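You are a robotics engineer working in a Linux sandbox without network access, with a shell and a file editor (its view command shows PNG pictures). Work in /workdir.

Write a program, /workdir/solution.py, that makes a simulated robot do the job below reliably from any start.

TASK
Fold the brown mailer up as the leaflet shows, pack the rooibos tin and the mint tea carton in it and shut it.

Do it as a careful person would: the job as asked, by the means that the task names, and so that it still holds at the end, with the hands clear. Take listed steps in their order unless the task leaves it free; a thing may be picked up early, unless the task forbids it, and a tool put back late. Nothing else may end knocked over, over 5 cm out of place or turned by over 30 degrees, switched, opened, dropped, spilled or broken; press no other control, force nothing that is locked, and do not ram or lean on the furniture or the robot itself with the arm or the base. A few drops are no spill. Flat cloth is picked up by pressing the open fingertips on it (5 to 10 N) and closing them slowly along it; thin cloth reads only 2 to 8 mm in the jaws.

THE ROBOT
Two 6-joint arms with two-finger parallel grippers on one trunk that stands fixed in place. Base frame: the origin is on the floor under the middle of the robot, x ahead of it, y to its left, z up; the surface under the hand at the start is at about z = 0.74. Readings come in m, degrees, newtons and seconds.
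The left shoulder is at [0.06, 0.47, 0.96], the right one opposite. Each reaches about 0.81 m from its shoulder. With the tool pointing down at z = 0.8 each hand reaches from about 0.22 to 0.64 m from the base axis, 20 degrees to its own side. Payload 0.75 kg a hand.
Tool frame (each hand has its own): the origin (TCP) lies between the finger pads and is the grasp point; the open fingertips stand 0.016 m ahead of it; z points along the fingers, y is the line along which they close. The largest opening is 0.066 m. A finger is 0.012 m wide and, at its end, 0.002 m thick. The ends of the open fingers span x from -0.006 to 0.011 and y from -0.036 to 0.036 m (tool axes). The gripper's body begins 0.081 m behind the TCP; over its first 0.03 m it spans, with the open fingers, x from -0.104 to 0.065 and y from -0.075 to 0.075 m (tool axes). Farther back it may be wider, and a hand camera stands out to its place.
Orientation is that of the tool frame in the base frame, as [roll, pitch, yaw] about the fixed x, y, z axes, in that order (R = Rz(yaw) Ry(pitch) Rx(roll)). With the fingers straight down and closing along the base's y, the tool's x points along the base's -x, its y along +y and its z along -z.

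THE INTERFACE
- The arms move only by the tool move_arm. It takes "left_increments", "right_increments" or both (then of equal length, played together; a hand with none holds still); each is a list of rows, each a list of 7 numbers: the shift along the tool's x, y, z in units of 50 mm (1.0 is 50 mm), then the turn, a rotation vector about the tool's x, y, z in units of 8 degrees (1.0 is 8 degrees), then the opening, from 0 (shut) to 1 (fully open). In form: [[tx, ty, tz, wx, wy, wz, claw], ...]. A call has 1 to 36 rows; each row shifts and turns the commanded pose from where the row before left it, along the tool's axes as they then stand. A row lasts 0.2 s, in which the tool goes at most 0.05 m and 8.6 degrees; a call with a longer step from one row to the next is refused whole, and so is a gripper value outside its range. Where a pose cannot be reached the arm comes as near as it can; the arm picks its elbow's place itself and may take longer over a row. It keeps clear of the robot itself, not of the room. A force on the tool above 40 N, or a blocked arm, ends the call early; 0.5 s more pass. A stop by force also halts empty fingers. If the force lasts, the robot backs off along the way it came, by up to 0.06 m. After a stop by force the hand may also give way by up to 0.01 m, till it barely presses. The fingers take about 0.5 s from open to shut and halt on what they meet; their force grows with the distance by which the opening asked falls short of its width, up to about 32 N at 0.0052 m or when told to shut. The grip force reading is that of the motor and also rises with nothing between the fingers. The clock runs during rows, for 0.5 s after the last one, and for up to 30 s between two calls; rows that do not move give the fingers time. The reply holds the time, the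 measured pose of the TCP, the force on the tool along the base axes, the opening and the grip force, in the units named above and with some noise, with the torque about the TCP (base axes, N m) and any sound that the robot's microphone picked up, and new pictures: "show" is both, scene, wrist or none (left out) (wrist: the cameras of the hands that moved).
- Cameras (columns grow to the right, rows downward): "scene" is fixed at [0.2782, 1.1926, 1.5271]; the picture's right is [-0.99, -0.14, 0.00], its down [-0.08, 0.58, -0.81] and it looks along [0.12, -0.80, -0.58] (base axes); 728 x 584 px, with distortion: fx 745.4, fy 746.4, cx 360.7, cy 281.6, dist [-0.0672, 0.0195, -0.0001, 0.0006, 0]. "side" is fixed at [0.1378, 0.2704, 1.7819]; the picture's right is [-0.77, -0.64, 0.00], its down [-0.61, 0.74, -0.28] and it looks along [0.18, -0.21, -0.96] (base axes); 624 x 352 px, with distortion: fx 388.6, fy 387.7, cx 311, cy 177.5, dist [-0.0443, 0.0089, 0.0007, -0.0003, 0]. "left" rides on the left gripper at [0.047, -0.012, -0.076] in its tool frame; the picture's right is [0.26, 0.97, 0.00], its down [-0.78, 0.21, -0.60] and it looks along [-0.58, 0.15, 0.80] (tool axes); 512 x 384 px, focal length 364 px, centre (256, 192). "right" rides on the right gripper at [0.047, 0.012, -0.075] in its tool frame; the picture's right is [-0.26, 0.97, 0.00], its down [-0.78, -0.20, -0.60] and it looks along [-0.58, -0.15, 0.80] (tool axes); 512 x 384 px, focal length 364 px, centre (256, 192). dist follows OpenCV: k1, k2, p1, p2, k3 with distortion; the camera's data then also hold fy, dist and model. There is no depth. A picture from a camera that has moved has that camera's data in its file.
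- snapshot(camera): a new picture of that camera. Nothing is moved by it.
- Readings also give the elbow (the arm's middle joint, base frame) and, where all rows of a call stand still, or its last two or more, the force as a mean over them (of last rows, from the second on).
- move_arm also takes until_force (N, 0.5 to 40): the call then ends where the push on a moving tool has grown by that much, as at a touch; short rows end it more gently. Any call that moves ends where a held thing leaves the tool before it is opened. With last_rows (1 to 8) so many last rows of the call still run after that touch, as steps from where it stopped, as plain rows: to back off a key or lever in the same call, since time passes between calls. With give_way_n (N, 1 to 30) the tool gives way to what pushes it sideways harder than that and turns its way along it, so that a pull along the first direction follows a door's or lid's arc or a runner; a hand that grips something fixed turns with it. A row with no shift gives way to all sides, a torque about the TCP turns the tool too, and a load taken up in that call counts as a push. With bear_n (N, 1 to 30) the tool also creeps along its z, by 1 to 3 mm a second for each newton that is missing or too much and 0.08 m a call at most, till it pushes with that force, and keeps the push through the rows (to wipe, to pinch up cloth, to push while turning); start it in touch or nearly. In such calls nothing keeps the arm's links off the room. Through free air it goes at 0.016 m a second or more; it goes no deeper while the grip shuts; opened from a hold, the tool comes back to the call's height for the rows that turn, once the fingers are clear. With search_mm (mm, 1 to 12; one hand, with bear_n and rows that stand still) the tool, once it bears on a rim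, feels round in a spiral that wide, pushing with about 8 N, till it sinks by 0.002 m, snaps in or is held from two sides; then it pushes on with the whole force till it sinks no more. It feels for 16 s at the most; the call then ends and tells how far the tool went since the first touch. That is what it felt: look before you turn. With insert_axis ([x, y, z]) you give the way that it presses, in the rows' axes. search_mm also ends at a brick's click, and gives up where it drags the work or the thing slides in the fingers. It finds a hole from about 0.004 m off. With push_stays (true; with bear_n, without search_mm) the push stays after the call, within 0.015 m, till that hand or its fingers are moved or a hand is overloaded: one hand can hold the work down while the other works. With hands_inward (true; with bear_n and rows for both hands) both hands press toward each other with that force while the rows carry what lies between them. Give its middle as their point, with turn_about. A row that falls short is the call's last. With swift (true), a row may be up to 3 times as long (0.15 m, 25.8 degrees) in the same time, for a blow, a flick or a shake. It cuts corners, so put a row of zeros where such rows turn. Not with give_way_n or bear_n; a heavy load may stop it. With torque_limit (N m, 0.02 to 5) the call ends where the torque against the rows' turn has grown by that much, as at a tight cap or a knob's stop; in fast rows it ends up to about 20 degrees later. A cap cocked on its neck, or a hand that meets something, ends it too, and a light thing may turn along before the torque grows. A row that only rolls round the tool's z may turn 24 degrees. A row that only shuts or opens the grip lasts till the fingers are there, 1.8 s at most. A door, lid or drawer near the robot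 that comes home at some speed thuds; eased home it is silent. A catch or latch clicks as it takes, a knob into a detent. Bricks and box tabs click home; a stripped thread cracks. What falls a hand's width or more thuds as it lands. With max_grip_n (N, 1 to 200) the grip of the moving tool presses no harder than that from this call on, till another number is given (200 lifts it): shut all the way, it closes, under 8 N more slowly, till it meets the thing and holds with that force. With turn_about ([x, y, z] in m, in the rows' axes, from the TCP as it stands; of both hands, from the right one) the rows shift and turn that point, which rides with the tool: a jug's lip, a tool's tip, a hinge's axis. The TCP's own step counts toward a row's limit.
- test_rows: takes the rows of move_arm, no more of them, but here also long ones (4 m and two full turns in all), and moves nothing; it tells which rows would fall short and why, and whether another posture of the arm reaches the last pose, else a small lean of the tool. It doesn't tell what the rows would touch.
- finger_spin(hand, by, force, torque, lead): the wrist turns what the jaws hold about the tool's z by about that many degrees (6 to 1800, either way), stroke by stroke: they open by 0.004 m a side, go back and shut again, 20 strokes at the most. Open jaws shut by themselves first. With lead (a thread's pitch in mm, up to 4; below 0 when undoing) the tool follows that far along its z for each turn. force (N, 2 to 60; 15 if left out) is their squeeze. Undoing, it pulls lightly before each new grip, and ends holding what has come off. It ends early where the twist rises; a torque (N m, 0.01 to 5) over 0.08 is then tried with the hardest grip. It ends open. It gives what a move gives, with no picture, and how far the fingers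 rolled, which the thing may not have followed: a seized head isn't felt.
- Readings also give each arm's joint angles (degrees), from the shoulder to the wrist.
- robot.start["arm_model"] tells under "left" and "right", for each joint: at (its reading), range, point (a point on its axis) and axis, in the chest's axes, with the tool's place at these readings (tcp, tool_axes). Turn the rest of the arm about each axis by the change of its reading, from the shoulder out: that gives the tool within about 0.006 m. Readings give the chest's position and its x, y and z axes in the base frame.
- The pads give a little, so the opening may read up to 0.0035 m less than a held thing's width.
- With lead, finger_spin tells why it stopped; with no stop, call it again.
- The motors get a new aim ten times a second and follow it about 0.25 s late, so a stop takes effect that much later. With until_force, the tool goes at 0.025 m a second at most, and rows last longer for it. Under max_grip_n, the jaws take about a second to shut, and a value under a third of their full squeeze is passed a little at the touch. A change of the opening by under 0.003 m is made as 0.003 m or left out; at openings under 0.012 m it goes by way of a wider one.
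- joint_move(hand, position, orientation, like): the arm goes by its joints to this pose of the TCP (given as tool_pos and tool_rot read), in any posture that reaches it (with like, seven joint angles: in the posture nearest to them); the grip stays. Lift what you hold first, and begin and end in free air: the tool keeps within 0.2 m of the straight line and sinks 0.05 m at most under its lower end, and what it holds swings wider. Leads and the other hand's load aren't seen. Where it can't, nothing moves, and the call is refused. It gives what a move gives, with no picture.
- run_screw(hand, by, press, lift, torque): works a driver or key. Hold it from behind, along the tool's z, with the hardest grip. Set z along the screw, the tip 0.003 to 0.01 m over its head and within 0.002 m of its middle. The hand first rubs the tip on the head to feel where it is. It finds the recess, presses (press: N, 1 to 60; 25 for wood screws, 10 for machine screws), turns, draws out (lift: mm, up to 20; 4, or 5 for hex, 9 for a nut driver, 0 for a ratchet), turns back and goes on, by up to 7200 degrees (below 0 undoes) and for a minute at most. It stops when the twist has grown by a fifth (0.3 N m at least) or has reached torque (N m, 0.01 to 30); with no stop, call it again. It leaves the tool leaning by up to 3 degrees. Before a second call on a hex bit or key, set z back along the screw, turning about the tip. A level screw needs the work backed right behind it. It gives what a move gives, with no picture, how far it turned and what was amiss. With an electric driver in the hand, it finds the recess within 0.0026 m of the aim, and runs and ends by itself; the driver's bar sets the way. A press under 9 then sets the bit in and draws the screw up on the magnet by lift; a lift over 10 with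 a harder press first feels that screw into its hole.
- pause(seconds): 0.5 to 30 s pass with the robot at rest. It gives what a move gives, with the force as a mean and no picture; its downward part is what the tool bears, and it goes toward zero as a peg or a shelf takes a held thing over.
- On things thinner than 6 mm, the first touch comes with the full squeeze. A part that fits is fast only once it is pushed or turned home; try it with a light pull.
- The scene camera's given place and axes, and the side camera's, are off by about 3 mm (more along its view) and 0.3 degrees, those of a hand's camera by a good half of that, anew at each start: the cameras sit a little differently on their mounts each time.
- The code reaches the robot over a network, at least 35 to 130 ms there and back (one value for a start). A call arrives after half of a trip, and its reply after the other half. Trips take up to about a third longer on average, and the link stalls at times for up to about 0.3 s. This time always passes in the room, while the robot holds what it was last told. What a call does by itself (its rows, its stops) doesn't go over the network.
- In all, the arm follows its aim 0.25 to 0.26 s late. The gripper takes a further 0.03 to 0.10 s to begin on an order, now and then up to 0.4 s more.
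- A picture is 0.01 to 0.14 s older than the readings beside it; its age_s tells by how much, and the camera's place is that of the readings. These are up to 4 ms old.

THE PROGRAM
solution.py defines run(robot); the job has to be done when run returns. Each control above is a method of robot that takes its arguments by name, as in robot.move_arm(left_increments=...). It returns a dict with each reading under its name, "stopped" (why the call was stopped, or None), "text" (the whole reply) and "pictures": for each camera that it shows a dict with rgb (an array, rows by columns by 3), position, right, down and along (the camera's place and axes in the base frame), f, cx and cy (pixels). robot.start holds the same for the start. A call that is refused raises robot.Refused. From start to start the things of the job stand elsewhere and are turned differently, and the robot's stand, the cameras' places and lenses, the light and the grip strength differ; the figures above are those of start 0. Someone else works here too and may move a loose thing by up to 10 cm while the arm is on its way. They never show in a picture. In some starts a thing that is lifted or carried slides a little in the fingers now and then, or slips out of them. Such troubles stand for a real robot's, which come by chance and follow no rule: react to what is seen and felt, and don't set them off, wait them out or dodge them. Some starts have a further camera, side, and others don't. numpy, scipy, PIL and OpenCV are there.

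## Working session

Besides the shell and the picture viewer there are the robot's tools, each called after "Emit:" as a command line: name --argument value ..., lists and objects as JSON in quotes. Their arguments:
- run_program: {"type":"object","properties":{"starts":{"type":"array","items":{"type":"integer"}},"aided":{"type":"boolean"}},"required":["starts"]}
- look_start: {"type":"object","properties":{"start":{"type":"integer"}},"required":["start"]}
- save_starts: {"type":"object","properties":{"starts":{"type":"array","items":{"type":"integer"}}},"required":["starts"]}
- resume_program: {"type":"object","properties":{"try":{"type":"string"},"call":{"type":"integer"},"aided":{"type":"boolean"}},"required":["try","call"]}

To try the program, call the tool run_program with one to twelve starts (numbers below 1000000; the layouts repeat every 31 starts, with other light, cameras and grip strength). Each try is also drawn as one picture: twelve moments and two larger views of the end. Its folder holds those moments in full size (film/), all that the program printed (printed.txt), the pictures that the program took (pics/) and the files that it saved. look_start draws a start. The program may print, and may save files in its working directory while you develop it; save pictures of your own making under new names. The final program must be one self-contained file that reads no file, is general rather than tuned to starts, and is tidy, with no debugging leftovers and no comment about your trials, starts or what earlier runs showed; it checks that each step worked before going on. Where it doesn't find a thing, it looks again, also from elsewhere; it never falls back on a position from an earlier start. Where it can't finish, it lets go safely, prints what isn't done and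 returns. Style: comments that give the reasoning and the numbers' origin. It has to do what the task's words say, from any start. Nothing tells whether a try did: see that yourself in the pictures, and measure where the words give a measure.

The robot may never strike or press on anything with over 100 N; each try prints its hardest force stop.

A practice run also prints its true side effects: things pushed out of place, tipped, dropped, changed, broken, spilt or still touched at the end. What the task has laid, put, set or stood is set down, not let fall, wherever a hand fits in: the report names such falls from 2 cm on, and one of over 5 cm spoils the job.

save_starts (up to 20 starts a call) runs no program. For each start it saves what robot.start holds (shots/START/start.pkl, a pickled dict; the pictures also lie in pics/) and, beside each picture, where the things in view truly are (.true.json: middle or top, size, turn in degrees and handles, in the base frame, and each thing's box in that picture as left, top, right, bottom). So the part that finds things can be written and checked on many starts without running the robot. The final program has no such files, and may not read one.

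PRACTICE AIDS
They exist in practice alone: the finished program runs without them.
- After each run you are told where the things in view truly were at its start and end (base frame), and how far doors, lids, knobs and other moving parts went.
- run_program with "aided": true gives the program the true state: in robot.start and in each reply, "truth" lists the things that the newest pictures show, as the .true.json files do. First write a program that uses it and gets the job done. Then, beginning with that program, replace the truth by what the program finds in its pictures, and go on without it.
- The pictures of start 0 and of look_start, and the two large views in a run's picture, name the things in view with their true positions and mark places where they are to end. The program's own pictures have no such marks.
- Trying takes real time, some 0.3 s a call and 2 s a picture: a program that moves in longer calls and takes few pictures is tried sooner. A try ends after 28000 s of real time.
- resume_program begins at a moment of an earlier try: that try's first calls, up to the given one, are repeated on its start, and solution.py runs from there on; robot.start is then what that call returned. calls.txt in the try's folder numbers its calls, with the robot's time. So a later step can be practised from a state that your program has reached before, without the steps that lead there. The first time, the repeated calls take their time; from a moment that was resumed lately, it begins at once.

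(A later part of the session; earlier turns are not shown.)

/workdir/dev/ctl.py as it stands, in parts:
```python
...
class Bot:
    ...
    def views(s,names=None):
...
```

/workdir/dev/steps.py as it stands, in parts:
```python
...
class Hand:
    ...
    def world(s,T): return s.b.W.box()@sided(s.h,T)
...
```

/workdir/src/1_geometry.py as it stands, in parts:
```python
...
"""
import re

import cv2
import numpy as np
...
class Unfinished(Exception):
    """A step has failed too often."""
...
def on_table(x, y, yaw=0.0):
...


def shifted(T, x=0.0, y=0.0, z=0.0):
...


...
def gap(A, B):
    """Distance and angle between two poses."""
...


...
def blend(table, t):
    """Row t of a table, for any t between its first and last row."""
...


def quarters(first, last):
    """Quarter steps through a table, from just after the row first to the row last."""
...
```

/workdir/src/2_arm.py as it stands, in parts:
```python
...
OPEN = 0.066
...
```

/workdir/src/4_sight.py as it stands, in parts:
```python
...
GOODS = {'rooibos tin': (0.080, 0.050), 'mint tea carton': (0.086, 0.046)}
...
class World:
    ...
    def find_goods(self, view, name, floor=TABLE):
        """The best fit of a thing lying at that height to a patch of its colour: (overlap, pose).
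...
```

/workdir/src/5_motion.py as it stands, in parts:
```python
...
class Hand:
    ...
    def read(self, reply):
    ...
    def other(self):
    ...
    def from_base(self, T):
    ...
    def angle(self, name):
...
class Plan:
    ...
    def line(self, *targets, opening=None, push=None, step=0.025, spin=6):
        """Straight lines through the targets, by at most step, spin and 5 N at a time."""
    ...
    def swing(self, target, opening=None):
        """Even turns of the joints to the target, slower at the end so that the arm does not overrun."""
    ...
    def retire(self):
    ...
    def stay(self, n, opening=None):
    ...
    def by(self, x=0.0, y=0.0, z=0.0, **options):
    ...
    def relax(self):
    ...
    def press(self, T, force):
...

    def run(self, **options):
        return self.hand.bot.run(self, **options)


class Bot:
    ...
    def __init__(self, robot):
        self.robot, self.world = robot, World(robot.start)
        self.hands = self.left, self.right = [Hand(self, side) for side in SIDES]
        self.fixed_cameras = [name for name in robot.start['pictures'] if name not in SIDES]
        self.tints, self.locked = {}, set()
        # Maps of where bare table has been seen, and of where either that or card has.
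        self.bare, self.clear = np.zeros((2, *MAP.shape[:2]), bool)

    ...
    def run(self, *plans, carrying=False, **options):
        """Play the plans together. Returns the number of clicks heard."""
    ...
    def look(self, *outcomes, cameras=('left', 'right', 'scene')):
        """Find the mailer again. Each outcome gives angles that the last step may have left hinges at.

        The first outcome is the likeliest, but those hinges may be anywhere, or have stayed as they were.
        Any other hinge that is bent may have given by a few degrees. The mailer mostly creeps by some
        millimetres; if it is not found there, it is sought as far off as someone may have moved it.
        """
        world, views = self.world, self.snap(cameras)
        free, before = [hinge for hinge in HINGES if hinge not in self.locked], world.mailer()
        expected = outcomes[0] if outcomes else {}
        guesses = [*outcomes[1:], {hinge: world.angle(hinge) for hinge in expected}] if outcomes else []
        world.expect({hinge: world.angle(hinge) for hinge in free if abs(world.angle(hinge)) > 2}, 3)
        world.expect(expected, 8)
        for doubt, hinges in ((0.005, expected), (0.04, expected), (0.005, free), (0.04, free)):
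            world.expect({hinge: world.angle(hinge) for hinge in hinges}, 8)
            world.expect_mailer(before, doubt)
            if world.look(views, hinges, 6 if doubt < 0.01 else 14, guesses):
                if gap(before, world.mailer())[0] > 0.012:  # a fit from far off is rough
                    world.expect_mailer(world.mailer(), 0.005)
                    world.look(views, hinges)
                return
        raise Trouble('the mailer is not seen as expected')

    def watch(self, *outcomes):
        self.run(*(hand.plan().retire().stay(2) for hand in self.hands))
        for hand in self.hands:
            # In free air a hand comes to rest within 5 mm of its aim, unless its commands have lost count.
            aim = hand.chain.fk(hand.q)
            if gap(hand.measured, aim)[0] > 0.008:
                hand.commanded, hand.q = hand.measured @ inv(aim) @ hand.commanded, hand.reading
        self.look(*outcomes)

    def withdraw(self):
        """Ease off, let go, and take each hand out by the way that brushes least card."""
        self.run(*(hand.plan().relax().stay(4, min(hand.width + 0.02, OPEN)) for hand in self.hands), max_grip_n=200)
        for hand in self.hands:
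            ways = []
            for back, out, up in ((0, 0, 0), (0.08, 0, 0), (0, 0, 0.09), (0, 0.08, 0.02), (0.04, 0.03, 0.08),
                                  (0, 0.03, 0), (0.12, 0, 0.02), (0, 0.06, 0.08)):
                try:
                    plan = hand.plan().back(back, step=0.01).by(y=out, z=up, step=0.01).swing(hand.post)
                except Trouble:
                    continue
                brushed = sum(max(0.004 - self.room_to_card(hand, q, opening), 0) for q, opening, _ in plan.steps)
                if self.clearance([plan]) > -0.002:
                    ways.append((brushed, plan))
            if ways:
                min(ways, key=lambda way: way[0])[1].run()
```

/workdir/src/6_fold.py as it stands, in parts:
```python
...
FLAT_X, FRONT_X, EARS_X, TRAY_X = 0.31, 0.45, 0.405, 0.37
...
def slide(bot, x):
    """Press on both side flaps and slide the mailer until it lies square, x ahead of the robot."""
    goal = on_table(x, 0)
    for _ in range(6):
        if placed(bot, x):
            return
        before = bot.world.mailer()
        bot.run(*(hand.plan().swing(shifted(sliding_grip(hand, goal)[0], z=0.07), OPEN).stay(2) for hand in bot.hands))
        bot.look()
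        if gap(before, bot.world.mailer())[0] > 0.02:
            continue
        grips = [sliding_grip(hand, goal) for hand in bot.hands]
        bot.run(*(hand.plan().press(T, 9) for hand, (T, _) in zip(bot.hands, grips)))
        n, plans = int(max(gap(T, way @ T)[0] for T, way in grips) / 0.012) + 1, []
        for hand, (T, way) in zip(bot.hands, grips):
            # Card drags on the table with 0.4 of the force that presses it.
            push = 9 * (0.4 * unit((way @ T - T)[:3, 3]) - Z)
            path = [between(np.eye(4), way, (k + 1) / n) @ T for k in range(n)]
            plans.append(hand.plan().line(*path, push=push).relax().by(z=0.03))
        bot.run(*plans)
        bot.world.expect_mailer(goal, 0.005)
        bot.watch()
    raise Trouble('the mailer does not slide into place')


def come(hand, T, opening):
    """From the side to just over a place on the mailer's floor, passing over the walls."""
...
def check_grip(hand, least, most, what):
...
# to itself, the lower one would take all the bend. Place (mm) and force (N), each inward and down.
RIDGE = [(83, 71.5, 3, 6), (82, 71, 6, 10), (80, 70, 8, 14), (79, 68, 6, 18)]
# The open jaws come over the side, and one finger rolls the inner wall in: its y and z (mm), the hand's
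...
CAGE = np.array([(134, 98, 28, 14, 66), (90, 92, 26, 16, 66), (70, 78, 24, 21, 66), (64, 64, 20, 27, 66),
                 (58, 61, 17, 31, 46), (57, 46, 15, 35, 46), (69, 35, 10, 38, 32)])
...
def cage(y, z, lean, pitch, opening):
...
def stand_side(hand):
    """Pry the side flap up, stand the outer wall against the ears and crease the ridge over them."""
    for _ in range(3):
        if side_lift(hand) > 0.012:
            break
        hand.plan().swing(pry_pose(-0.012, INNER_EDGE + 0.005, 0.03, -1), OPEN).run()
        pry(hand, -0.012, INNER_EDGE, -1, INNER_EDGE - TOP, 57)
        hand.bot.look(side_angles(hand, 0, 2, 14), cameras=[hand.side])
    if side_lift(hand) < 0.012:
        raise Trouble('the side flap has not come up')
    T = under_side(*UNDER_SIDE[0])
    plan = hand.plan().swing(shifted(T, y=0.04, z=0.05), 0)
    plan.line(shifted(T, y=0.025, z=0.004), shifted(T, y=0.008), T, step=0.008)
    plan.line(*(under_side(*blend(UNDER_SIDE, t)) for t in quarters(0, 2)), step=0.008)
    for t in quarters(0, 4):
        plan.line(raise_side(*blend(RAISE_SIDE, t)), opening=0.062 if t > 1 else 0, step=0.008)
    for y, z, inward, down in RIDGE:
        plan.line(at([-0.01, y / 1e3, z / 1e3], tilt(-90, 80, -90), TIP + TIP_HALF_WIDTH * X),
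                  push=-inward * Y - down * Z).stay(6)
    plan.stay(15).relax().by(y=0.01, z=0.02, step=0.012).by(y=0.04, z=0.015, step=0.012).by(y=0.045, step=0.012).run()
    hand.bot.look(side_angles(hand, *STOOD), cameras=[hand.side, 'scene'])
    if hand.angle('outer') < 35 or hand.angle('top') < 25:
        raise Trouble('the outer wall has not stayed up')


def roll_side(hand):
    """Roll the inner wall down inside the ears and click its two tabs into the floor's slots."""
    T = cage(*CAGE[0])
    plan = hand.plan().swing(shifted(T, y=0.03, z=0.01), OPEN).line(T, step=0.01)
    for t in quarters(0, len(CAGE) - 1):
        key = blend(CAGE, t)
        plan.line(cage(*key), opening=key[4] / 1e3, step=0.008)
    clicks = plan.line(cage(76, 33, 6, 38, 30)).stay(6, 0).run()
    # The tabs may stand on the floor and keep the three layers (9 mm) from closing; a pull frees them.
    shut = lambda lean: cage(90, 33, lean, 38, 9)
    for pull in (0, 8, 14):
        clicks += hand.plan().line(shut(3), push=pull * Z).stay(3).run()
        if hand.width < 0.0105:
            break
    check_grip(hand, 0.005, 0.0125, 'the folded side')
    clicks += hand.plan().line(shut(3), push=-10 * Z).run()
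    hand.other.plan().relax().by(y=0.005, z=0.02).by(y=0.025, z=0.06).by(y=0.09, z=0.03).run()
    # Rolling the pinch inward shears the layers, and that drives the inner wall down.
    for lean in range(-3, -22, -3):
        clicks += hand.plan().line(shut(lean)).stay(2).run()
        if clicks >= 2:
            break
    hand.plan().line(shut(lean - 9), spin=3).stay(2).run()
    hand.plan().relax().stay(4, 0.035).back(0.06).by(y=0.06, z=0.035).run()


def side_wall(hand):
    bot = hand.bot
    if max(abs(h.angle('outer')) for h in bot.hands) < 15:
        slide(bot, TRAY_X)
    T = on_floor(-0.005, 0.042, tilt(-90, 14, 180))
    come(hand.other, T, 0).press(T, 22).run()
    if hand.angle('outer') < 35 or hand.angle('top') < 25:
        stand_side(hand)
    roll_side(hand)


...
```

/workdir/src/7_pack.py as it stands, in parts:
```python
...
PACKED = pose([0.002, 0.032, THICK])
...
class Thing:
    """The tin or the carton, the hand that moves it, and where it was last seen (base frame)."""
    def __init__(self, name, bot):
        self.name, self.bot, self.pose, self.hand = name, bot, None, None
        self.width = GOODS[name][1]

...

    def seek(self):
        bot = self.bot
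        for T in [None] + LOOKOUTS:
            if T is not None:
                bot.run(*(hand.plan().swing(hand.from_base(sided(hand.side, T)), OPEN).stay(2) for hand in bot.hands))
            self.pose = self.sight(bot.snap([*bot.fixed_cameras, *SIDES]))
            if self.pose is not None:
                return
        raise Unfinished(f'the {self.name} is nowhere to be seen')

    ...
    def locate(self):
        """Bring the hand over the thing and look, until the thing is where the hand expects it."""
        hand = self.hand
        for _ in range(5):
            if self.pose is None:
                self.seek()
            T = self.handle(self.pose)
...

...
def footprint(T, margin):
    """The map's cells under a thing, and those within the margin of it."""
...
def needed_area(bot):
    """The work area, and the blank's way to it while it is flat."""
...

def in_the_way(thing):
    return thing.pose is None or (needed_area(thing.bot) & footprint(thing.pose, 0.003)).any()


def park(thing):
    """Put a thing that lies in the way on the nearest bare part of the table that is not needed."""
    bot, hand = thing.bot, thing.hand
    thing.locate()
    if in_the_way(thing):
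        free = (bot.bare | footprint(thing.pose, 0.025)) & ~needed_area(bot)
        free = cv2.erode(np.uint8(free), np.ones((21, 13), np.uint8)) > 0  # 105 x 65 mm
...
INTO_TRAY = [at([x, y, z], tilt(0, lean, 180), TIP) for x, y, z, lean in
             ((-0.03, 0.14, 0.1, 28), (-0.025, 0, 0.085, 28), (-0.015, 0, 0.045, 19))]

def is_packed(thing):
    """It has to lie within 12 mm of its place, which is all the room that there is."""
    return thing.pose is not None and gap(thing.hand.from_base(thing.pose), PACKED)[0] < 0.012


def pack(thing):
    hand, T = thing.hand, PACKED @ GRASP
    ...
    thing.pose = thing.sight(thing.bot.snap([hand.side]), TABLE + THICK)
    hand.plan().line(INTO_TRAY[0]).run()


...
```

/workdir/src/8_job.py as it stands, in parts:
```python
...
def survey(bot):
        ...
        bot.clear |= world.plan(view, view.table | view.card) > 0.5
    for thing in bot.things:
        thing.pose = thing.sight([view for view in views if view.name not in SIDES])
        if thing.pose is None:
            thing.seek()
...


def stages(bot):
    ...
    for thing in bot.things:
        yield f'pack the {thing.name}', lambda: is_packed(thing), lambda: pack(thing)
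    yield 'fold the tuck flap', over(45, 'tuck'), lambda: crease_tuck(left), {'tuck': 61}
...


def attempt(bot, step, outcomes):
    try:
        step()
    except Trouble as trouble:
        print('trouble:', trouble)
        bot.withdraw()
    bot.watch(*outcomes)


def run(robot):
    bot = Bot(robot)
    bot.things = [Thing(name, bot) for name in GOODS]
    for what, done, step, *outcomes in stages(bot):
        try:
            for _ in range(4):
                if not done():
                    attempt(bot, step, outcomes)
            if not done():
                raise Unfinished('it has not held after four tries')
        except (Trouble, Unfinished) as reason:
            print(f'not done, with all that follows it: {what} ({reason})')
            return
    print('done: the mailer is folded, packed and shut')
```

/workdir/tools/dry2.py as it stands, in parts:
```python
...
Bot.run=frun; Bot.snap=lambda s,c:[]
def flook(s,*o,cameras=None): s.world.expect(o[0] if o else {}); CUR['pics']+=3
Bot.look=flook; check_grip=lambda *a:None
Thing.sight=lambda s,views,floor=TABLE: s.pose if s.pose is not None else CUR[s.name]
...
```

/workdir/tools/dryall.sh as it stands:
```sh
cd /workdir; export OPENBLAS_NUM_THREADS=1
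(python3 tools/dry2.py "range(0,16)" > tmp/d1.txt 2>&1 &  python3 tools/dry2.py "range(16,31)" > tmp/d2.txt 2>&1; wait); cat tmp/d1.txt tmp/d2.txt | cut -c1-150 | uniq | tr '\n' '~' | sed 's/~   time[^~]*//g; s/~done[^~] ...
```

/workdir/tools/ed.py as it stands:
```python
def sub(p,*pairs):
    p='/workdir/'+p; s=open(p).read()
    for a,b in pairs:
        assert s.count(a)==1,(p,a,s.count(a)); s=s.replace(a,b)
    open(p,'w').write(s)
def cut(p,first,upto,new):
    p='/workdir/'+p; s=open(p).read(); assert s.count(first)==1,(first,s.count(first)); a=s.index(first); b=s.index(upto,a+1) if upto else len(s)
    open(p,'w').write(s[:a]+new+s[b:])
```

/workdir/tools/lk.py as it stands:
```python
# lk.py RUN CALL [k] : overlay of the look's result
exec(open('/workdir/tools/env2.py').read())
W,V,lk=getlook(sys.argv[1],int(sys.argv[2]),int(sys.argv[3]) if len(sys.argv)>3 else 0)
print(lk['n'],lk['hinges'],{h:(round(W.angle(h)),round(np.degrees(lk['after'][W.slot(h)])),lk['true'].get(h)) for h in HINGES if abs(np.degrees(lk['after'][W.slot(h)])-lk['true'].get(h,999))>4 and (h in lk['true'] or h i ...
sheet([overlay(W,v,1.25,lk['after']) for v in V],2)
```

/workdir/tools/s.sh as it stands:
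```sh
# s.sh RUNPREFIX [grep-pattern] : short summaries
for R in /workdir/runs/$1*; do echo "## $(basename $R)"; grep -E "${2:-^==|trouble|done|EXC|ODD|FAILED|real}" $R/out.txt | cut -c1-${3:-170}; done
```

```bash
cd /workdir; for r in runs/0[5-7]*; do [ -f $r/out.txt ] && grep -l -i click $r/out.txt; done | tr '\n' ' '
```

```text
runs/057_start18/out.txt runs/059_start18/out.txt runs/064_start18/out.txt runs/077_start2/out.txt 
```

```bash
cd /workdir; cat > tmp/e.py <<'E'
exec(open('/workdir/tools/ed.py').read())
sub('src/5_motion.py',("""        self.run(*(hand.plan().relax().stay(4, min(hand.width + 0.02, OPEN)) for hand in self.hands), max_grip_n=200)
""","""        self.run(*(hand.plan().relax().stay(2) for hand in self.hands))
        holding = [hand for hand in self.hands if hand.width - hand.opening > 0.001]
        if holding:
            self.run(*(hand.plan().stay(4, min(hand.width + 0.02, OPEN)) for hand in holding), max_grip_n=200)
"""))
cut('src/8_job.py',"def attempt(","def run(",'''def attempt(bot, step, outcomes):
    """Do a step and look at what came of it. After any trouble the hands are first taken out."""
    for act in (step, bot.withdraw, bot.withdraw, bot.withdraw):
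        try:
            act()
            return bot.watch(*outcomes)
        except Trouble as trouble:
            print('trouble:', trouble)
    raise Unfinished('the hands do not get clear, or the mailer is not seen')


''')
E
python3 tmp/e.py; grep "^== roll" runs/080_start2/out.txt
cat > dev/x1.py <<'E'
def roll_side(hand):
    T = cage(*CAGE[0])
    plan = hand.plan().swing(shifted(T, y=0.03, z=0.01), OPEN).line(T, step=0.01)
    for t in quarters(0, len(CAGE) - 1):
        key = blend(CAGE, t)
        plan.line(cage(*key), opening=key[4] / 1e3, step=0.008)
    plan.line(cage(76, 33, 2, 38, 30)).run()
    shut = lambda lean: cage(90, 33, lean, 38, 9)
    hand.plan().stay(6, 0).run()
    for lean in (3,7,11,15,19,11,3):
        hand.plan().line(shut(lean)).stay(2).run()
    raise Unfinished('x')
E
python3 tools/build.py resume=080:187 extra=dev/x1.py spy=stand_side:7
```

```text
== roll the right wall in from #185 t=463Traceback (most recent call last):
  File "/workdir/tools/build.py", line 9, in <module>
    st=base64.b64encode([l for l in pickle.load(open(R+'/log.pkl','rb')) if l['n']==int(n)][0]['state']).decode()
                        ~~~~~~~~~~~~~~~~~~~~~~~~~~~~~~~~~~~~~~~~~~~~~~~~~~~~~~~~~~~~~~~~~~~~~~^^^^^^^^^
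KeyError: 'state'
```

```bash
cd /workdir; tail -1 runs/080_start2/calls.txt; head -1 runs/080_start2/calls.txt; python3 tools/build.py resume=080:185 extra=dev/x1.py spy=stand_side:7
```

```text
212 542.1 s move_arm
1 3.8 s move_arm
```

Emit:
resume_program --try "runs/080_start2" --call 185 --aided true

```text
start 2: the program ran to its end; ended at 572 s after 62 calls; force stops 0; side effects: mailer is still touched; mailer right side is still touched; mailer right inner is still touched; picture: runs/081_start2/film.png
truly, at the start (base frame, m): brown mailer middle [0.322, -0.033, 0.741], turned -61.0 degrees; rooibos tin middle [0.361, 0.34, 0.749], turned 55.0 degrees; brown mailer inside top [0.325, -0.031, 0.743], turned -61.0 degrees; mint tea carton middle [0.502, -0.291, 0.749], turned 86.0 degrees; brown mailer left back ear middle [0.339, 0.114, 0.741], turned to 0.0 degrees (shut 90.0, open 0.0); brown mailer right outer wall middle [0.385, -0.147, 0.741], turned to -0.0 degrees (shut 90.0, open 0.0); brown mailer right front ear middle [0.304, -0.18, 0.741], turned to -0.0 degrees (shut 90.0, open 0.0); brown mailer left wall top middle [0.241, 0.111, 0.741], turned to 0.0 degrees (shut 90.0, open 0.0); brown mailer left lid wing middle [0.421, 0.148, 0.741], turned to 0.0 degrees (shut 90.0, open 0.0); brown mailer left outer wall middle [0.258, 0.08, 0.741], turned to -0.0 degrees (shut 90.0, open 0.0); brown mailer left inner wall middle [0.225, 0.141, 0.741], turned to 0.0 degrees (shut 90.0, open 0.0); brown mailer right wall top middle [0.402, -0.177, 0.741], turned to 0.0 degrees (shut 90.0, open 0.0); brown mailer front wall middle [0.245, -0.076, 0.741], turned to 0.0 degrees (shut 90.0, open 0.0); brown mailer right inner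 wall middle [0.419, -0.207, 0.741], turned to 0.0 degrees (shut 90.0, open 0.0); brown mailer right back ear middle [0.456, -0.096, 0.741], turned to 0.0 degrees (shut 90.0, open 0.0); brown mailer back wall middle [0.399, 0.01, 0.741], turned to -0.0 degrees (shut 90.0, open 0.0)
truly, at the end (base frame, m): brown mailer middle [0.374, 0.001, 0.741], turned -88.0 degrees; rooibos tin middle [0.361, 0.394, 0.749], turned 0.0 degrees; brown mailer inside top [0.378, 0.001, 0.743], turned -88.0 degrees; mint tea carton middle [0.509, -0.323, 0.749], turned 180.0 degrees; brown mailer right back ear middle [0.411, -0.093, 0.773], turned to 89.5 degrees (shut 90.0, open 0.0); brown mailer right inner wall middle [0.377, -0.09, 0.776], turned to 108.9 degrees (shut 90.0, open 0.0); brown mailer right outer wall middle [0.377, -0.097, 0.773], turned to 89.8 degrees (shut 90.0, open 0.0); brown mailer right wall top middle [0.377, -0.094, 0.806], turned to 69.6 degrees (shut 90.0, open 0.0); brown mailer left front ear middle [0.338, 0.091, 0.773], turned to 98.2 degrees (shut 90.0, open 0.0); brown mailer right front ear middle [0.344, -0.095, 0.773], turned to 89.5 degrees (shut 90.0, open 0.0); brown mailer left back ear middle [0.405, 0.093, 0.773], turned to 98.3 degrees (shut 90.0, open 0.0); brown mailer front wall middle [0.316, -0.001, 0.773], turned to 87.5 degrees (shut 90.0, open 0.0); brown mailer back wall middle [0.433, 0.003, 0.773], turned to 86.1 degrees (shut 90.0, open 0.0); brown mailer left outer wall middle [0.37, 0.131, 0.742], turned to 0.1 degrees (shut 90.0, open 0.0); brown mailer right lid wing middle [0.442, -0.107, 0.86], turned to 0.0 degrees (shut 90.0, open 0.0); brown mailer left wall top middle [0.369, 0.166, 0.742], turned to -0.1 degrees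 (shut 90.0, open 0.0)
truly, parts that move: brown mailer left back ear turns from 90 (shut) to 0 (open) degrees: 0 at the start, -12.5 to 172 on the way, 98.3 at the end; brown mailer right outer wall turns from 90 (shut) to 0 (open) degrees: -0 at the start, -0.1 to 91.1 on the way, 89.8 at the end; brown mailer right front ear turns from 90 (shut) to 0 (open) degrees: -0 at the start, -34.3 to 172 on the way, 89.5 at the end; brown mailer left wall top turns from 90 (shut) to 0 (open) degrees: 0 at the start, -0.2 to 0 on the way, -0.1 at the end; brown mailer left lid wing turns from 90 (shut) to 0 (open) degrees: 0 at the start, 0 to 2.1 on the way, 2 at the end; brown mailer left outer wall turns from 90 (shut) to 0 (open) degrees: -0 at the start, -0 to 0.8 on the way, 0.1 at the end; brown mailer left inner wall turns from 90 (shut) to 0 (open) degrees: 0 at the start, 0 to 0.2 on the way, 0.1 at the end; brown mailer right wall top turns from 90 (shut) to 0 (open) degrees: 0 at the start, -0.2 to 97.8 on the way, 69.6 at the end
```

```bash
cd /workdir; sed -n '/look ok ri mis/,$p' runs/081_start2/out.txt | sed 's/stand_side<side_wall//; s/roll_side<side_wall/roll/' | cut -c1-130 | tail -26
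```

```text
#223  LF(2 -2 27) r -10 105 95 w61.9 | Rinner=14 Rtop=15 Router=90
#224  LF(2 -1 26) r -12 93 81 w61.9 | Rtop=66 Rinner=21 Rfear=102
#225  LF(2 -2 27) r -12 93 77 w61.9 | Rtop=82 Rinner=12
#226  LF(2 -1 27) r -12 92 77 w61.9
#227  LF(2 -1 27) r -12 92 77 w61.9 RF(-5 -12 18) | Rtop=89 Rfear=112
#228  LF(3 -1 26) r -12 92 77 w61.9 RF(-7 -14 27) | Rinner=9 Rfear=114
#229  LF(2 0 27) r -11 92 77 w61.9 RF(-7 -15 28)
#230  LF(2 1 28) r -11 91 77 w61.9 RF(-6 -13 26)
#231  LF(1 1 30) r -11 91 77 w61.9 | Rfear=112
#232  LF(1 1 30) r -11 91 77 w61.9
#233  LF(2 0 28) r -11 140 117 w61.9 | Rtop=52 Router=52 Rfear=99
#234  LF(2 -0 28) r -11 185 116 e -1 -4 2 w61.9
  look ok ri+sc mis 0.00 1s box(374 6 2) err(1 5 1) Router=51/52 Rtop=47/52 Rinner=19/11
#237 roll r 20 98 69 w65.9 | Rtop=86 Rinner=16 Router=78
#238 roll r 21 85 51 e 3 -6 7 w31.0 | Rbear=94 Rtop=95 Rinner=44 Router=90 Rfear=95 ODD {'stopped in row 13 (right hand)': 'the he
#239 roll l -11 44 19 e -3 4 -0 w0.0 r 19 89 49 e 2 -3 5 w31.0 | Rbear=90 Rtop=98 Rinner=50 Rfear=91
#240 roll r 20 90 48 e 2 -1 5 w17.6 | Rinner=65
#241 roll r 20 93 49 e 2 -3 6 w14.8 | Rtop=83 Rinner=85
#242 roll r 20 95 50 e 2 -1 6 w10.8 | Rtop=71 Rinner=104
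#243 roll r 20 96 50 e 2 -1 7 w10.4 | Rinner=114 Rtop=66
#244 roll r 21 96 50 e 3 -2 7 w12.2 | Rtop=63
#245 roll r 21 96 50 e 3 -2 8 w14.4 | Rtop=59
#246 roll r 20 96 49 e 3 -1 6 w10.8 | Rinner=109 Rtop=70
#247 roll r 20 95 48 e 3 -0 4 w9.0
not done, with all that follows it: roll the right wall in (x)
real 07:29:55 110
```

```bash
cd /workdir; cat > tmp/e.py <<'E'
exec(open('/workdir/tools/ed.py').read())
cut('src/6_fold.py',"    clicks = plan.line(cage(76, 33, 6, 38, 30))","    hand.other.plan().relax().by(y=0.005",'''    clicks = plan.line(cage(76, 33, 2, 38, 30)).stay(6, 0).run()
    # Rolling the pinch shears the three layers (9 mm). The tabs may stand on the floor and keep them from
    # closing; a roll outward lifts the inner wall and frees them.
    shut = lambda lean: cage(90, 33, lean, 38, 9)
    for lean in range(3, 16, 3):
        clicks += hand.plan().line(shut(lean)).stay(2).run()
        if hand.width < 0.011:
            break
    clicks += hand.plan().line(shut(3), spin=3).line(shut(3), push=-10 * Z).run()
    check_grip(hand, 0.005, 0.0125, 'the folded side')
''')
sub('src/6_fold.py',("    # Rolling the pinch inward shears the layers, and that drives the inner wall down.\n","    # A roll inward drives the inner wall down, and each of its tabs clicks.\n"),
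("(80, 70, 8, 14), (79, 68, 6, 18)]","(80, 70, 7, 13)]"),("come(hand.other, T, 0).press(T, 22).run()","come(hand.other, T, 0).press(T, 20).run()"))
E
python3 tmp/e.py; python3 tools/build.py resume=080:185
```

```text
(no output)
```

Emit:
resume_program --try "runs/080_start2" --call 185 --aided true

```text
start 2: the program ran to its end; ended at 896 s after 158 calls; force stops 0; side effects: none; picture: runs/082_start2/film.png
truly, at the start (base frame, m): brown mailer middle [0.322, -0.033, 0.741], turned -61.0 degrees; rooibos tin middle [0.361, 0.34, 0.749], turned 55.0 degrees; brown mailer inside top [0.325, -0.031, 0.743], turned -61.0 degrees; mint tea carton middle [0.502, -0.291, 0.749], turned 86.0 degrees; brown mailer left back ear middle [0.339, 0.114, 0.741], turned to 0.0 degrees (shut 90.0, open 0.0); brown mailer right outer wall middle [0.385, -0.147, 0.741], turned to -0.0 degrees (shut 90.0, open 0.0); brown mailer right front ear middle [0.304, -0.18, 0.741], turned to -0.0 degrees (shut 90.0, open 0.0); brown mailer left wall top middle [0.241, 0.111, 0.741], turned to 0.0 degrees (shut 90.0, open 0.0); brown mailer left lid wing middle [0.421, 0.148, 0.741], turned to 0.0 degrees (shut 90.0, open 0.0); brown mailer left outer wall middle [0.258, 0.08, 0.741], turned to -0.0 degrees (shut 90.0, open 0.0); brown mailer left inner wall middle [0.225, 0.141, 0.741], turned to 0.0 degrees (shut 90.0, open 0.0); brown mailer right wall top middle [0.402, -0.177, 0.741], turned to 0.0 degrees (shut 90.0, open 0.0); brown mailer front wall middle [0.245, -0.076, 0.741], turned to 0.0 degrees (shut 90.0, open 0.0); brown mailer right inner wall middle [0.419, -0.207, 0.741], turned to 0.0 degrees (shut 90.0, open 0.0); brown mailer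 right back ear middle [0.456, -0.096, 0.741], turned to 0.0 degrees (shut 90.0, open 0.0); brown mailer back wall middle [0.399, 0.01, 0.741], turned to -0.0 degrees (shut 90.0, open 0.0)
truly, at the end (base frame, m): brown mailer middle [0.38, -0.005, 0.741], turned -92.0 degrees; rooibos tin middle [0.379, 0.031, 0.752], turned 179.0 degrees; mint tea carton middle [0.38, -0.041, 0.752], turned 0.0 degrees; brown mailer right wall top middle [0.377, -0.1, 0.805], turned to 82.1 degrees (shut 90.0, open 0.0); brown mailer left wall top middle [0.382, 0.09, 0.805], turned to 82.5 degrees (shut 90.0, open 0.0); brown mailer right outer wall middle [0.377, -0.104, 0.773], turned to 89.6 degrees (shut 90.0, open 0.0); brown mailer right inner wall middle [0.377, -0.096, 0.774], turned to 97.2 degrees (shut 90.0, open 0.0); brown mailer right back ear middle [0.408, -0.101, 0.771], turned to 89.5 degrees (shut 90.0, open 0.0); brown mailer left outer wall middle [0.382, 0.093, 0.773], turned to 89.6 degrees (shut 90.0, open 0.0); brown mailer right front ear middle [0.345, -0.099, 0.772], turned to 89.5 degrees (shut 90.0, open 0.0); brown mailer right lid wing middle [0.379, -0.089, 0.779], turned to 98.0 degrees (shut 90.0, open 0.0); brown mailer left inner wall middle [0.382, 0.086, 0.774], turned to 96.8 degrees (shut 90.0, open 0.0); brown mailer left front ear middle [0.351, 0.091, 0.772], turned to 89.5 degrees (shut 90.0, open 0.0); brown mailer left back ear middle [0.413, 0.089, 0.771], turned to 89.5 degrees (shut 90.0, open 0.0); brown mailer left lid wing middle [0.383, 0.079, 0.779], turned to 98.0 degrees (shut 90.0, open 0.0); brown mailer lid middle [0.38, -0.005, 0.802], turned to 91.5 degrees (shut 90.0, open 0.0)
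truly, parts that move: brown mailer left back ear turns from 90 (shut) to 0 (open) degrees: 0 at the start, 0 to 98.7 on the way, 89.5 at the end; brown mailer right outer wall turns from 90 (shut) to 0 (open) degrees: -0 at the start, -0.1 to 90.7 on the way, 89.6 at the end; brown mailer right front ear turns from 90 (shut) to 0 (open) degrees: -0 at the start, -0 to 100.4 on the way, 89.5 at the end; brown mailer left wall top turns from 90 (shut) to 0 (open) degrees: 0 at the start, -0.2 to 98.1 on the way, 82.5 at the end; brown mailer left lid wing turns from 90 (shut) to 0 (open) degrees: 0 at the start, 0 to 172 on the way, 98 at the end; brown mailer left outer wall turns from 90 (shut) to 0 (open) degrees: -0 at the start, -0 to 90.6 on the way, 89.6 at the end; brown mailer left inner wall turns from 90 (shut) to 0 (open) degrees: 0 at the start, -0.1 to 105.8 on the way, 96.8 at the end; brown mailer right wall top turns from 90 (shut) to 0 (open) degrees: 0 at the start, -1.5 to 98.1 on the way, 82.1 at the end
```

```bash
cd /workdir; sed -n '/== pack the roo/,$p' runs/082_start2/out.txt | grep -v "watch\|^#[0-9]* \(locate\|set_down\|take\)" | sed 's/<[a-z_]* / /' | cut -c1-140; sh tools/s.sh 082 "trouble|click|FAIL" 120
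```

```text
== pack the rooibos tin from #257 t=657
#262 carry l -43 199 115 w49.3 | rooi(334 199 94 -179)
#263 carry l -10 37 79 e -3 5 -4 w49.3 | rooi(371 38 58 -179)
#264 carry l -6 34 24 w49.3 | rooi(375 35 3 -179)
#267 pack l -18 32 115 w56.9
#269 pack l -42 141 113 w56.9
  look ok le+ri+sc mis 0.02 1s box(378 5 2) err(1 5 1)
== pack the mint tea carton from #273 t=690
#278 carry r -44 216 119 w44.6 | mint(344 -217 97 1)
#279 carry r -7 28 89 e 0 -4 6 w44.6 | mint(378 -29 67 1)
#280 carry r -5 32 25 w44.6 | mint(380 -33 3 1)
#283 pack r -15 30 116 w53.3
#285 pack r -39 137 115 w53.3
  look ok le+ri+sc mis 0.02 1s box(378 5 2) err(1 5 1)
== fold the tuck flap from #289 t=724
#290 hold_by_goods r -23 -2 64 e 0 -2 4 w65.9
#291 hold r -21 -1 36 w65.9
#292 crease_tuck l 56 76 204 w50.0
#293 crease_tuck l 58 75 203 e -0 -0 -4 w1.8
#294 crease_tuck l 28 74 164 w1.8 | tuck=109
#295 crease_tuck l 6 195 200 w29.9
#296 crease_tuck r -9 247 123 e -2 -3 3 w65.9 | tuck=60
  look ok le+ri+sc mis 0.02 1s box(378 5 1) err(1 5 0) tuck=66
== fold the left wing in from #300 t=768
#301 hold_by_goods r -23 -2 65 e -0 -2 6 w65.9
#302 hold r -22 -2 36 w65.9
#303 hold r -23 -0 37 w65.9 | box(377 -1 1)
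#304 pinch l 41 95 119 w50.0 | Lwing=100 back=90
#305 pinch l 55 86 118 w4.3 | Lwing=172
#306 fold_wing l 47 176 127 w60.1 | rooi(374 31 3 -178) Lwing=98
#307 fold_wing r -7 246 122 e -1 -4 2 w65.9
  look ok le+ri+sc mis 0.03 1s box(377 4 2) err(0 6 1) Lwing=92/98
== fold the right wing in from #311 t=804
#312 hold_by_goods l -23 1 60 w65.9
#313 hold l -21 0 37 w65.9
#314 pinch r 43 96 122 w50.0 | Rwing=105
#315 pinch r 57 84 123 e -0 -3 3 w4.3 | Rwing=172
#316 fold_wing r 52 172 132 e 0 -5 3 w60.5 | Rwing=98
#317 fold_wing l 4 250 118 e -4 1 -2 w65.9
  look ok le+ri+sc mis 0.03 1s box(378 4 2) err(1 6 1) Lwing=92/98 Rwing=98/98
== crease the lid from #321 t=839
#322 lean_lid l -6 2 180 w65.9 | tuck=73 lid=25
#323 lean_lid l -64 3 105 w65.9 | box(379 -1 1) tuck=60 lid=75
#324 lean_lid l -27 160 194 e -2 0 -3 w65.9 | rooi(378 33 3 -178) mint(384 -35 3 3) box(382 -2 2)
  look ok le+ri+sc mis 0.04 1s box(382 3 3) err(0 5 1) lid=43/43 tuck=60
== shut the lid from #328 t=864
#329 shut_lid l -26 10 161 w45.0 r 96 126 83 e -0 -4 4 w65.9
#330 shut_lid l -25 10 149 w45.0 r 70 5 52 e -1 -4 3 w65.9
#331 shut_lid l -27 8 148 w42.5 r 70 6 53 e -1 -3 3 w65.9 | tuck=70 lid=47
#332 shut_lid l -28 7 141 w36.0 r 72 8 53 e 0 -2 3 w65.9 | box(384 -1 1) tuck=90 lid=49
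#333 shut_lid l -32 7 132 w33.5 r 72 9 55 e 1 -1 5 w65.9 | tuck=102 lid=54
#334 shut_lid l -38 7 117 e -2 1 -4 w31.0 r 73 9 55 e 1 -1 6 w65.9 | rooi(383 34 4 -180) tuck=109 lid=62
#335 shut_lid l -43 9 111 w31.0 r 73 9 56 e 2 -1 6 w65.9 | rooi(385 35 3 179) mint(386 -35 3 -1) box(386 0 -2) tuck=106
#336 shut_lid l -47 9 98 w31.0 r 73 9 56 e 2 -1 7 w65.9 | lid=70
#337 shut_lid l -58 -2 96 w50.0 r 73 7 57 e 2 -2 8 w65.9 | rooi(378 31 3 179) mint(380 -40 3 0) box(379 -5 -2) tuck=101 lid=74
#338 shut_lid l -61 1 75 e -1 4 -1 w49.7 | tuck=88 lid=92
#339 shut_lid l 9 251 118 w65.9 r -12 247 122 w65.9
  look ok le+ri+sc mis 0.01 2s box(380 0 -1) err(0 5 1) lid=92/92 tuck=90
done: the mailer is folded, packed and shut
real 07:32:44 299
## 082_start2
#217 roll_side<side_wall r 20 91 50 e 2 -1 5 w10.8 | Rtop=80 Rinner=100 ODD {'heard': 'click, click'}
trouble: the outer wall has not stayed up
#251 roll_side<side_wall l 16 91 48 e -2 -2 3 w9.7 ODD {'heard': 'click, click'}
```

View /workdir/runs/082_start2/film.png

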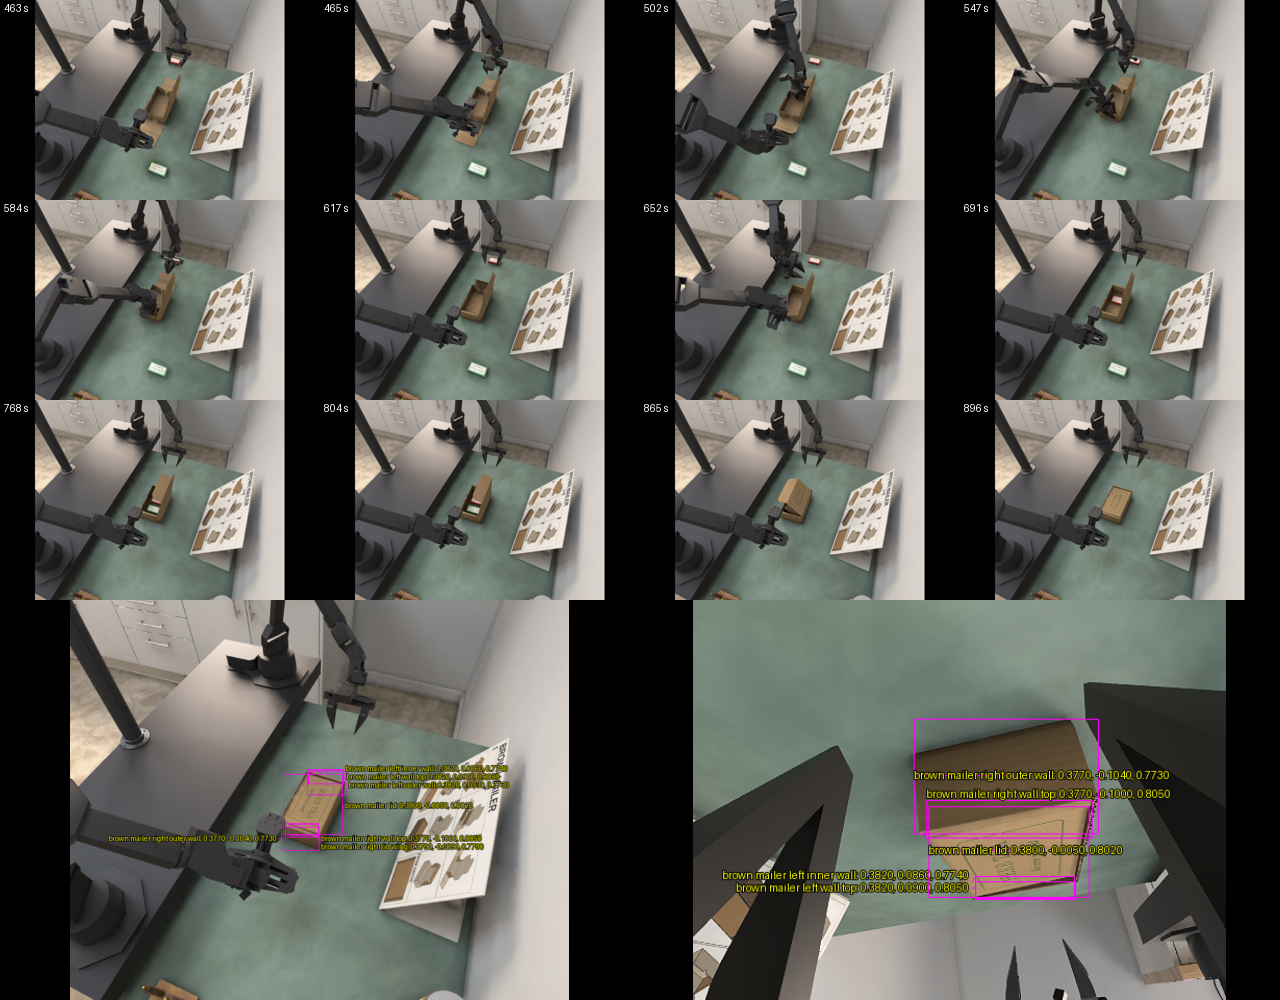

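```bash
cd /workdir; cp solution.py keep/sol_082.py; cp -r src keep/src_082; grep -B4 -A8 "trouble" runs/082_start2/out.txt | cut -c1-140
```

```text
#230 stand_side<side_wall l -11 95 80 w61.9 | Ltop=70 Linner=25 Louter=91
#231 stand_side<side_wall l -13 154 115 w61.9 | Ltop=51 Louter=51
#232 stand_side<side_wall l -13 188 116 e -3 -2 0 w61.9
  look ok le+sc mis 0.07 1s box(374 7 0) err(-1 3 0) Louter=28/51 Ltop=44/51 Linner=22/24
trouble: the outer wall has not stayed up
#235 withdraw l -11 189 116 w61.9 r -3 36 26 e 3 -7 8 w0.0 | box(376 3 1)
#236 withdraw l -0 250 120 w61.9
#237 withdraw r -3 247 122 w0.0
#238 watch l 1 249 120 w65.9 r -3 248 120 w65.9
  look ok le+ri+sc mis 0.02 1s box(377 8 1) err(0 5 0) Louter=51/51 Ltop=47/51 Linner=28/24
== roll the left wall in from #241 t=616
#242 side_wall r -12 46 18 e -4 -0 -0 w0.0
#243 roll_side<side_wall l 19 85 67 w46.4 | Ltop=74 Linner=35 Louter=83
```

```bash
cd /workdir; python3 tools/lk.py 082 233
```

```text
234 ['left outer', 'left top', 'left inner'] {'left outer': (53, 28, 51.3), 'left top': (42, 44, 51.0)}
```

View /workdir/tmp/v.png

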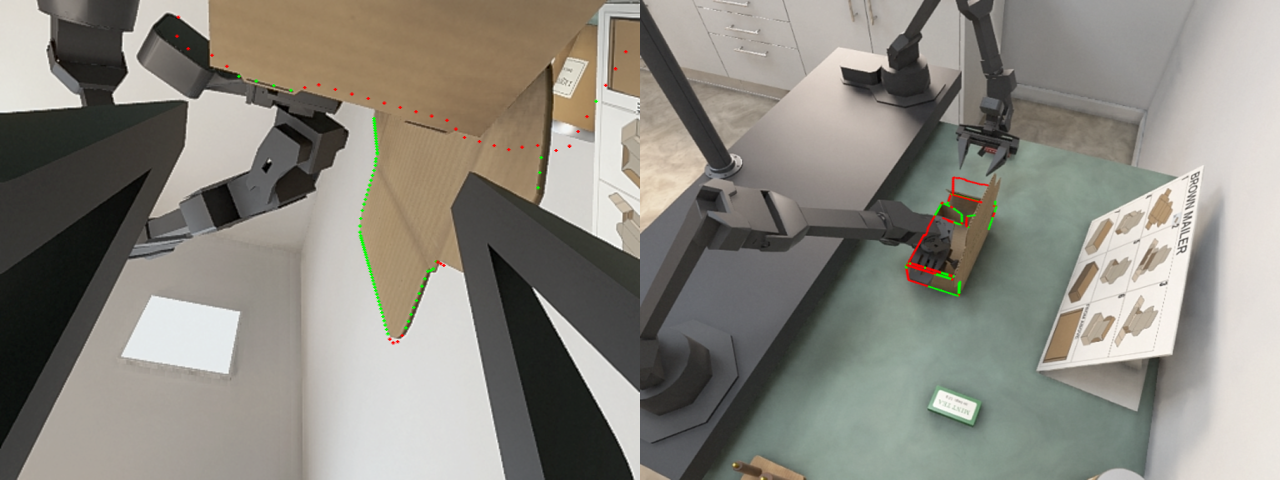

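```bash
cd /workdir; cat > tmp/e.py <<'E'
exec(open('/workdir/tools/ed.py').read())
sub('src/6_fold.py',("""    plan.stay(15).relax().by(y=0.01, z=0.02, step=0.012).by(y=0.04, z=0.015, step=0.012).by(y=0.045, step=0.012).run()
""","""    plan.stay(15).relax().by(y=0.01, z=0.02, step=0.012).by(y=0.04, z=0.015, step=0.012).by(y=0.045, step=0.012)
    plan.retire().stay(2).run()
"""),
("""    goal = on_table(x, 0)
    for _ in range(6):
""","""    goal = on_table(x, 0)
    clear_table(bot)
    for _ in range(6):
"""),("""    if max(abs(h.angle('outer')) for h in bot.hands) < 15:
        slide(bot, TRAY_X)
""","""    if max(abs(h.angle('outer')) for h in bot.hands) < 15:
        slide(bot, TRAY_X)
    clear_table(bot)
"""))
sub('src/5_motion.py',("""        self.tints, self.locked = {}, set()
""","""        self.things = [Thing(name, self) for name in GOODS]
        self.tints, self.locked = {}, set()
"""),("""                    world.look(views, hinges)
                return
""","""                    world.look(views, hinges)
                return views
"""),("""        self.look(*outcomes)

""","""        views = self.look(*outcomes)
        for thing in self.things:
            thing.follow(views)

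"""))
sub('src/7_pack.py',("""        self.name, self.bot, self.pose, self.hand = name, bot, None, None
""","""        self.name, self.bot, self.pose, self.hand, self.packed = name, bot, None, None, False
"""),("""    def seek(self):""",'''    def follow(self, views):
        """Note it if the fixed camera has a clear view of the thing somewhere else."""
        overlap, T = (0, None) if self.packed or self.pose is None else self.bot.world.find_goods(views[-1], self.name)
        if overlap > 0.7 and gap(T, self.pose)[0] > 0.02:
            self.pose = T

    def seek(self):'''),
("""def in_the_way(thing):
    return thing.pose is None or (needed_area(thing.bot) & footprint(thing.pose, 0.003)).any()
""","""def in_the_way(thing):
    return thing.pose is None or (needed_area(thing.bot) & footprint(thing.pose, 0.003)).any()


def clear_table(bot):
    for thing in bot.things:
        if in_the_way(thing):
            park(thing)
            bot.watch()
"""),
('''def is_packed(thing):
    """It has to lie within 12 mm of its place, which is all the room that there is."""
    return thing.pose is not None and gap(thing.hand.from_base(thing.pose), PACKED)[0] < 0.012


''',''),
("""    hand.plan().line(INTO_TRAY[0]).run()
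""","""    # It has to lie within 12 mm of its place, which is all the room that there is.
    thing.packed = thing.pose is not None and gap(hand.from_base(thing.pose), PACKED)[0] < 0.012
    hand.plan().line(INTO_TRAY[0]).run()
"""))
sub('src/8_job.py',("""    for thing in bot.things:
        yield f'put the {thing.name} aside', lambda: not in_the_way(thing), lambda: park(thing)
""",""),("lambda: is_packed(thing)","lambda: thing.packed"),("""    bot.things = [Thing(name, bot) for name in GOODS]
""",""),("range(4):\n                if not done","range(5):\n                if not done"),("after four tries","after five tries"),
("""            print(f'not done, with all that follows it: {what} ({reason})')
            return
""","""            print(f'not done, with all that follows it: {what} ({reason})')
            with suppress(Trouble, Unfinished):
                bot.withdraw()
            return
"""))
sub('src/1_geometry.py',("import re\n","import re\nfrom contextlib import suppress\n"))
sub('tools/dry2.py',("CUR['pics']+=3","CUR['pics']+=3"),("Bot.look=flook;","Bot.look=flook; Thing.follow=lambda s,v:None;"))
E
python3 tmp/e.py; sh tools/dryall.sh | grep -v OK | head -5; python3 tools/build.py
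```

```text
(no output)
```

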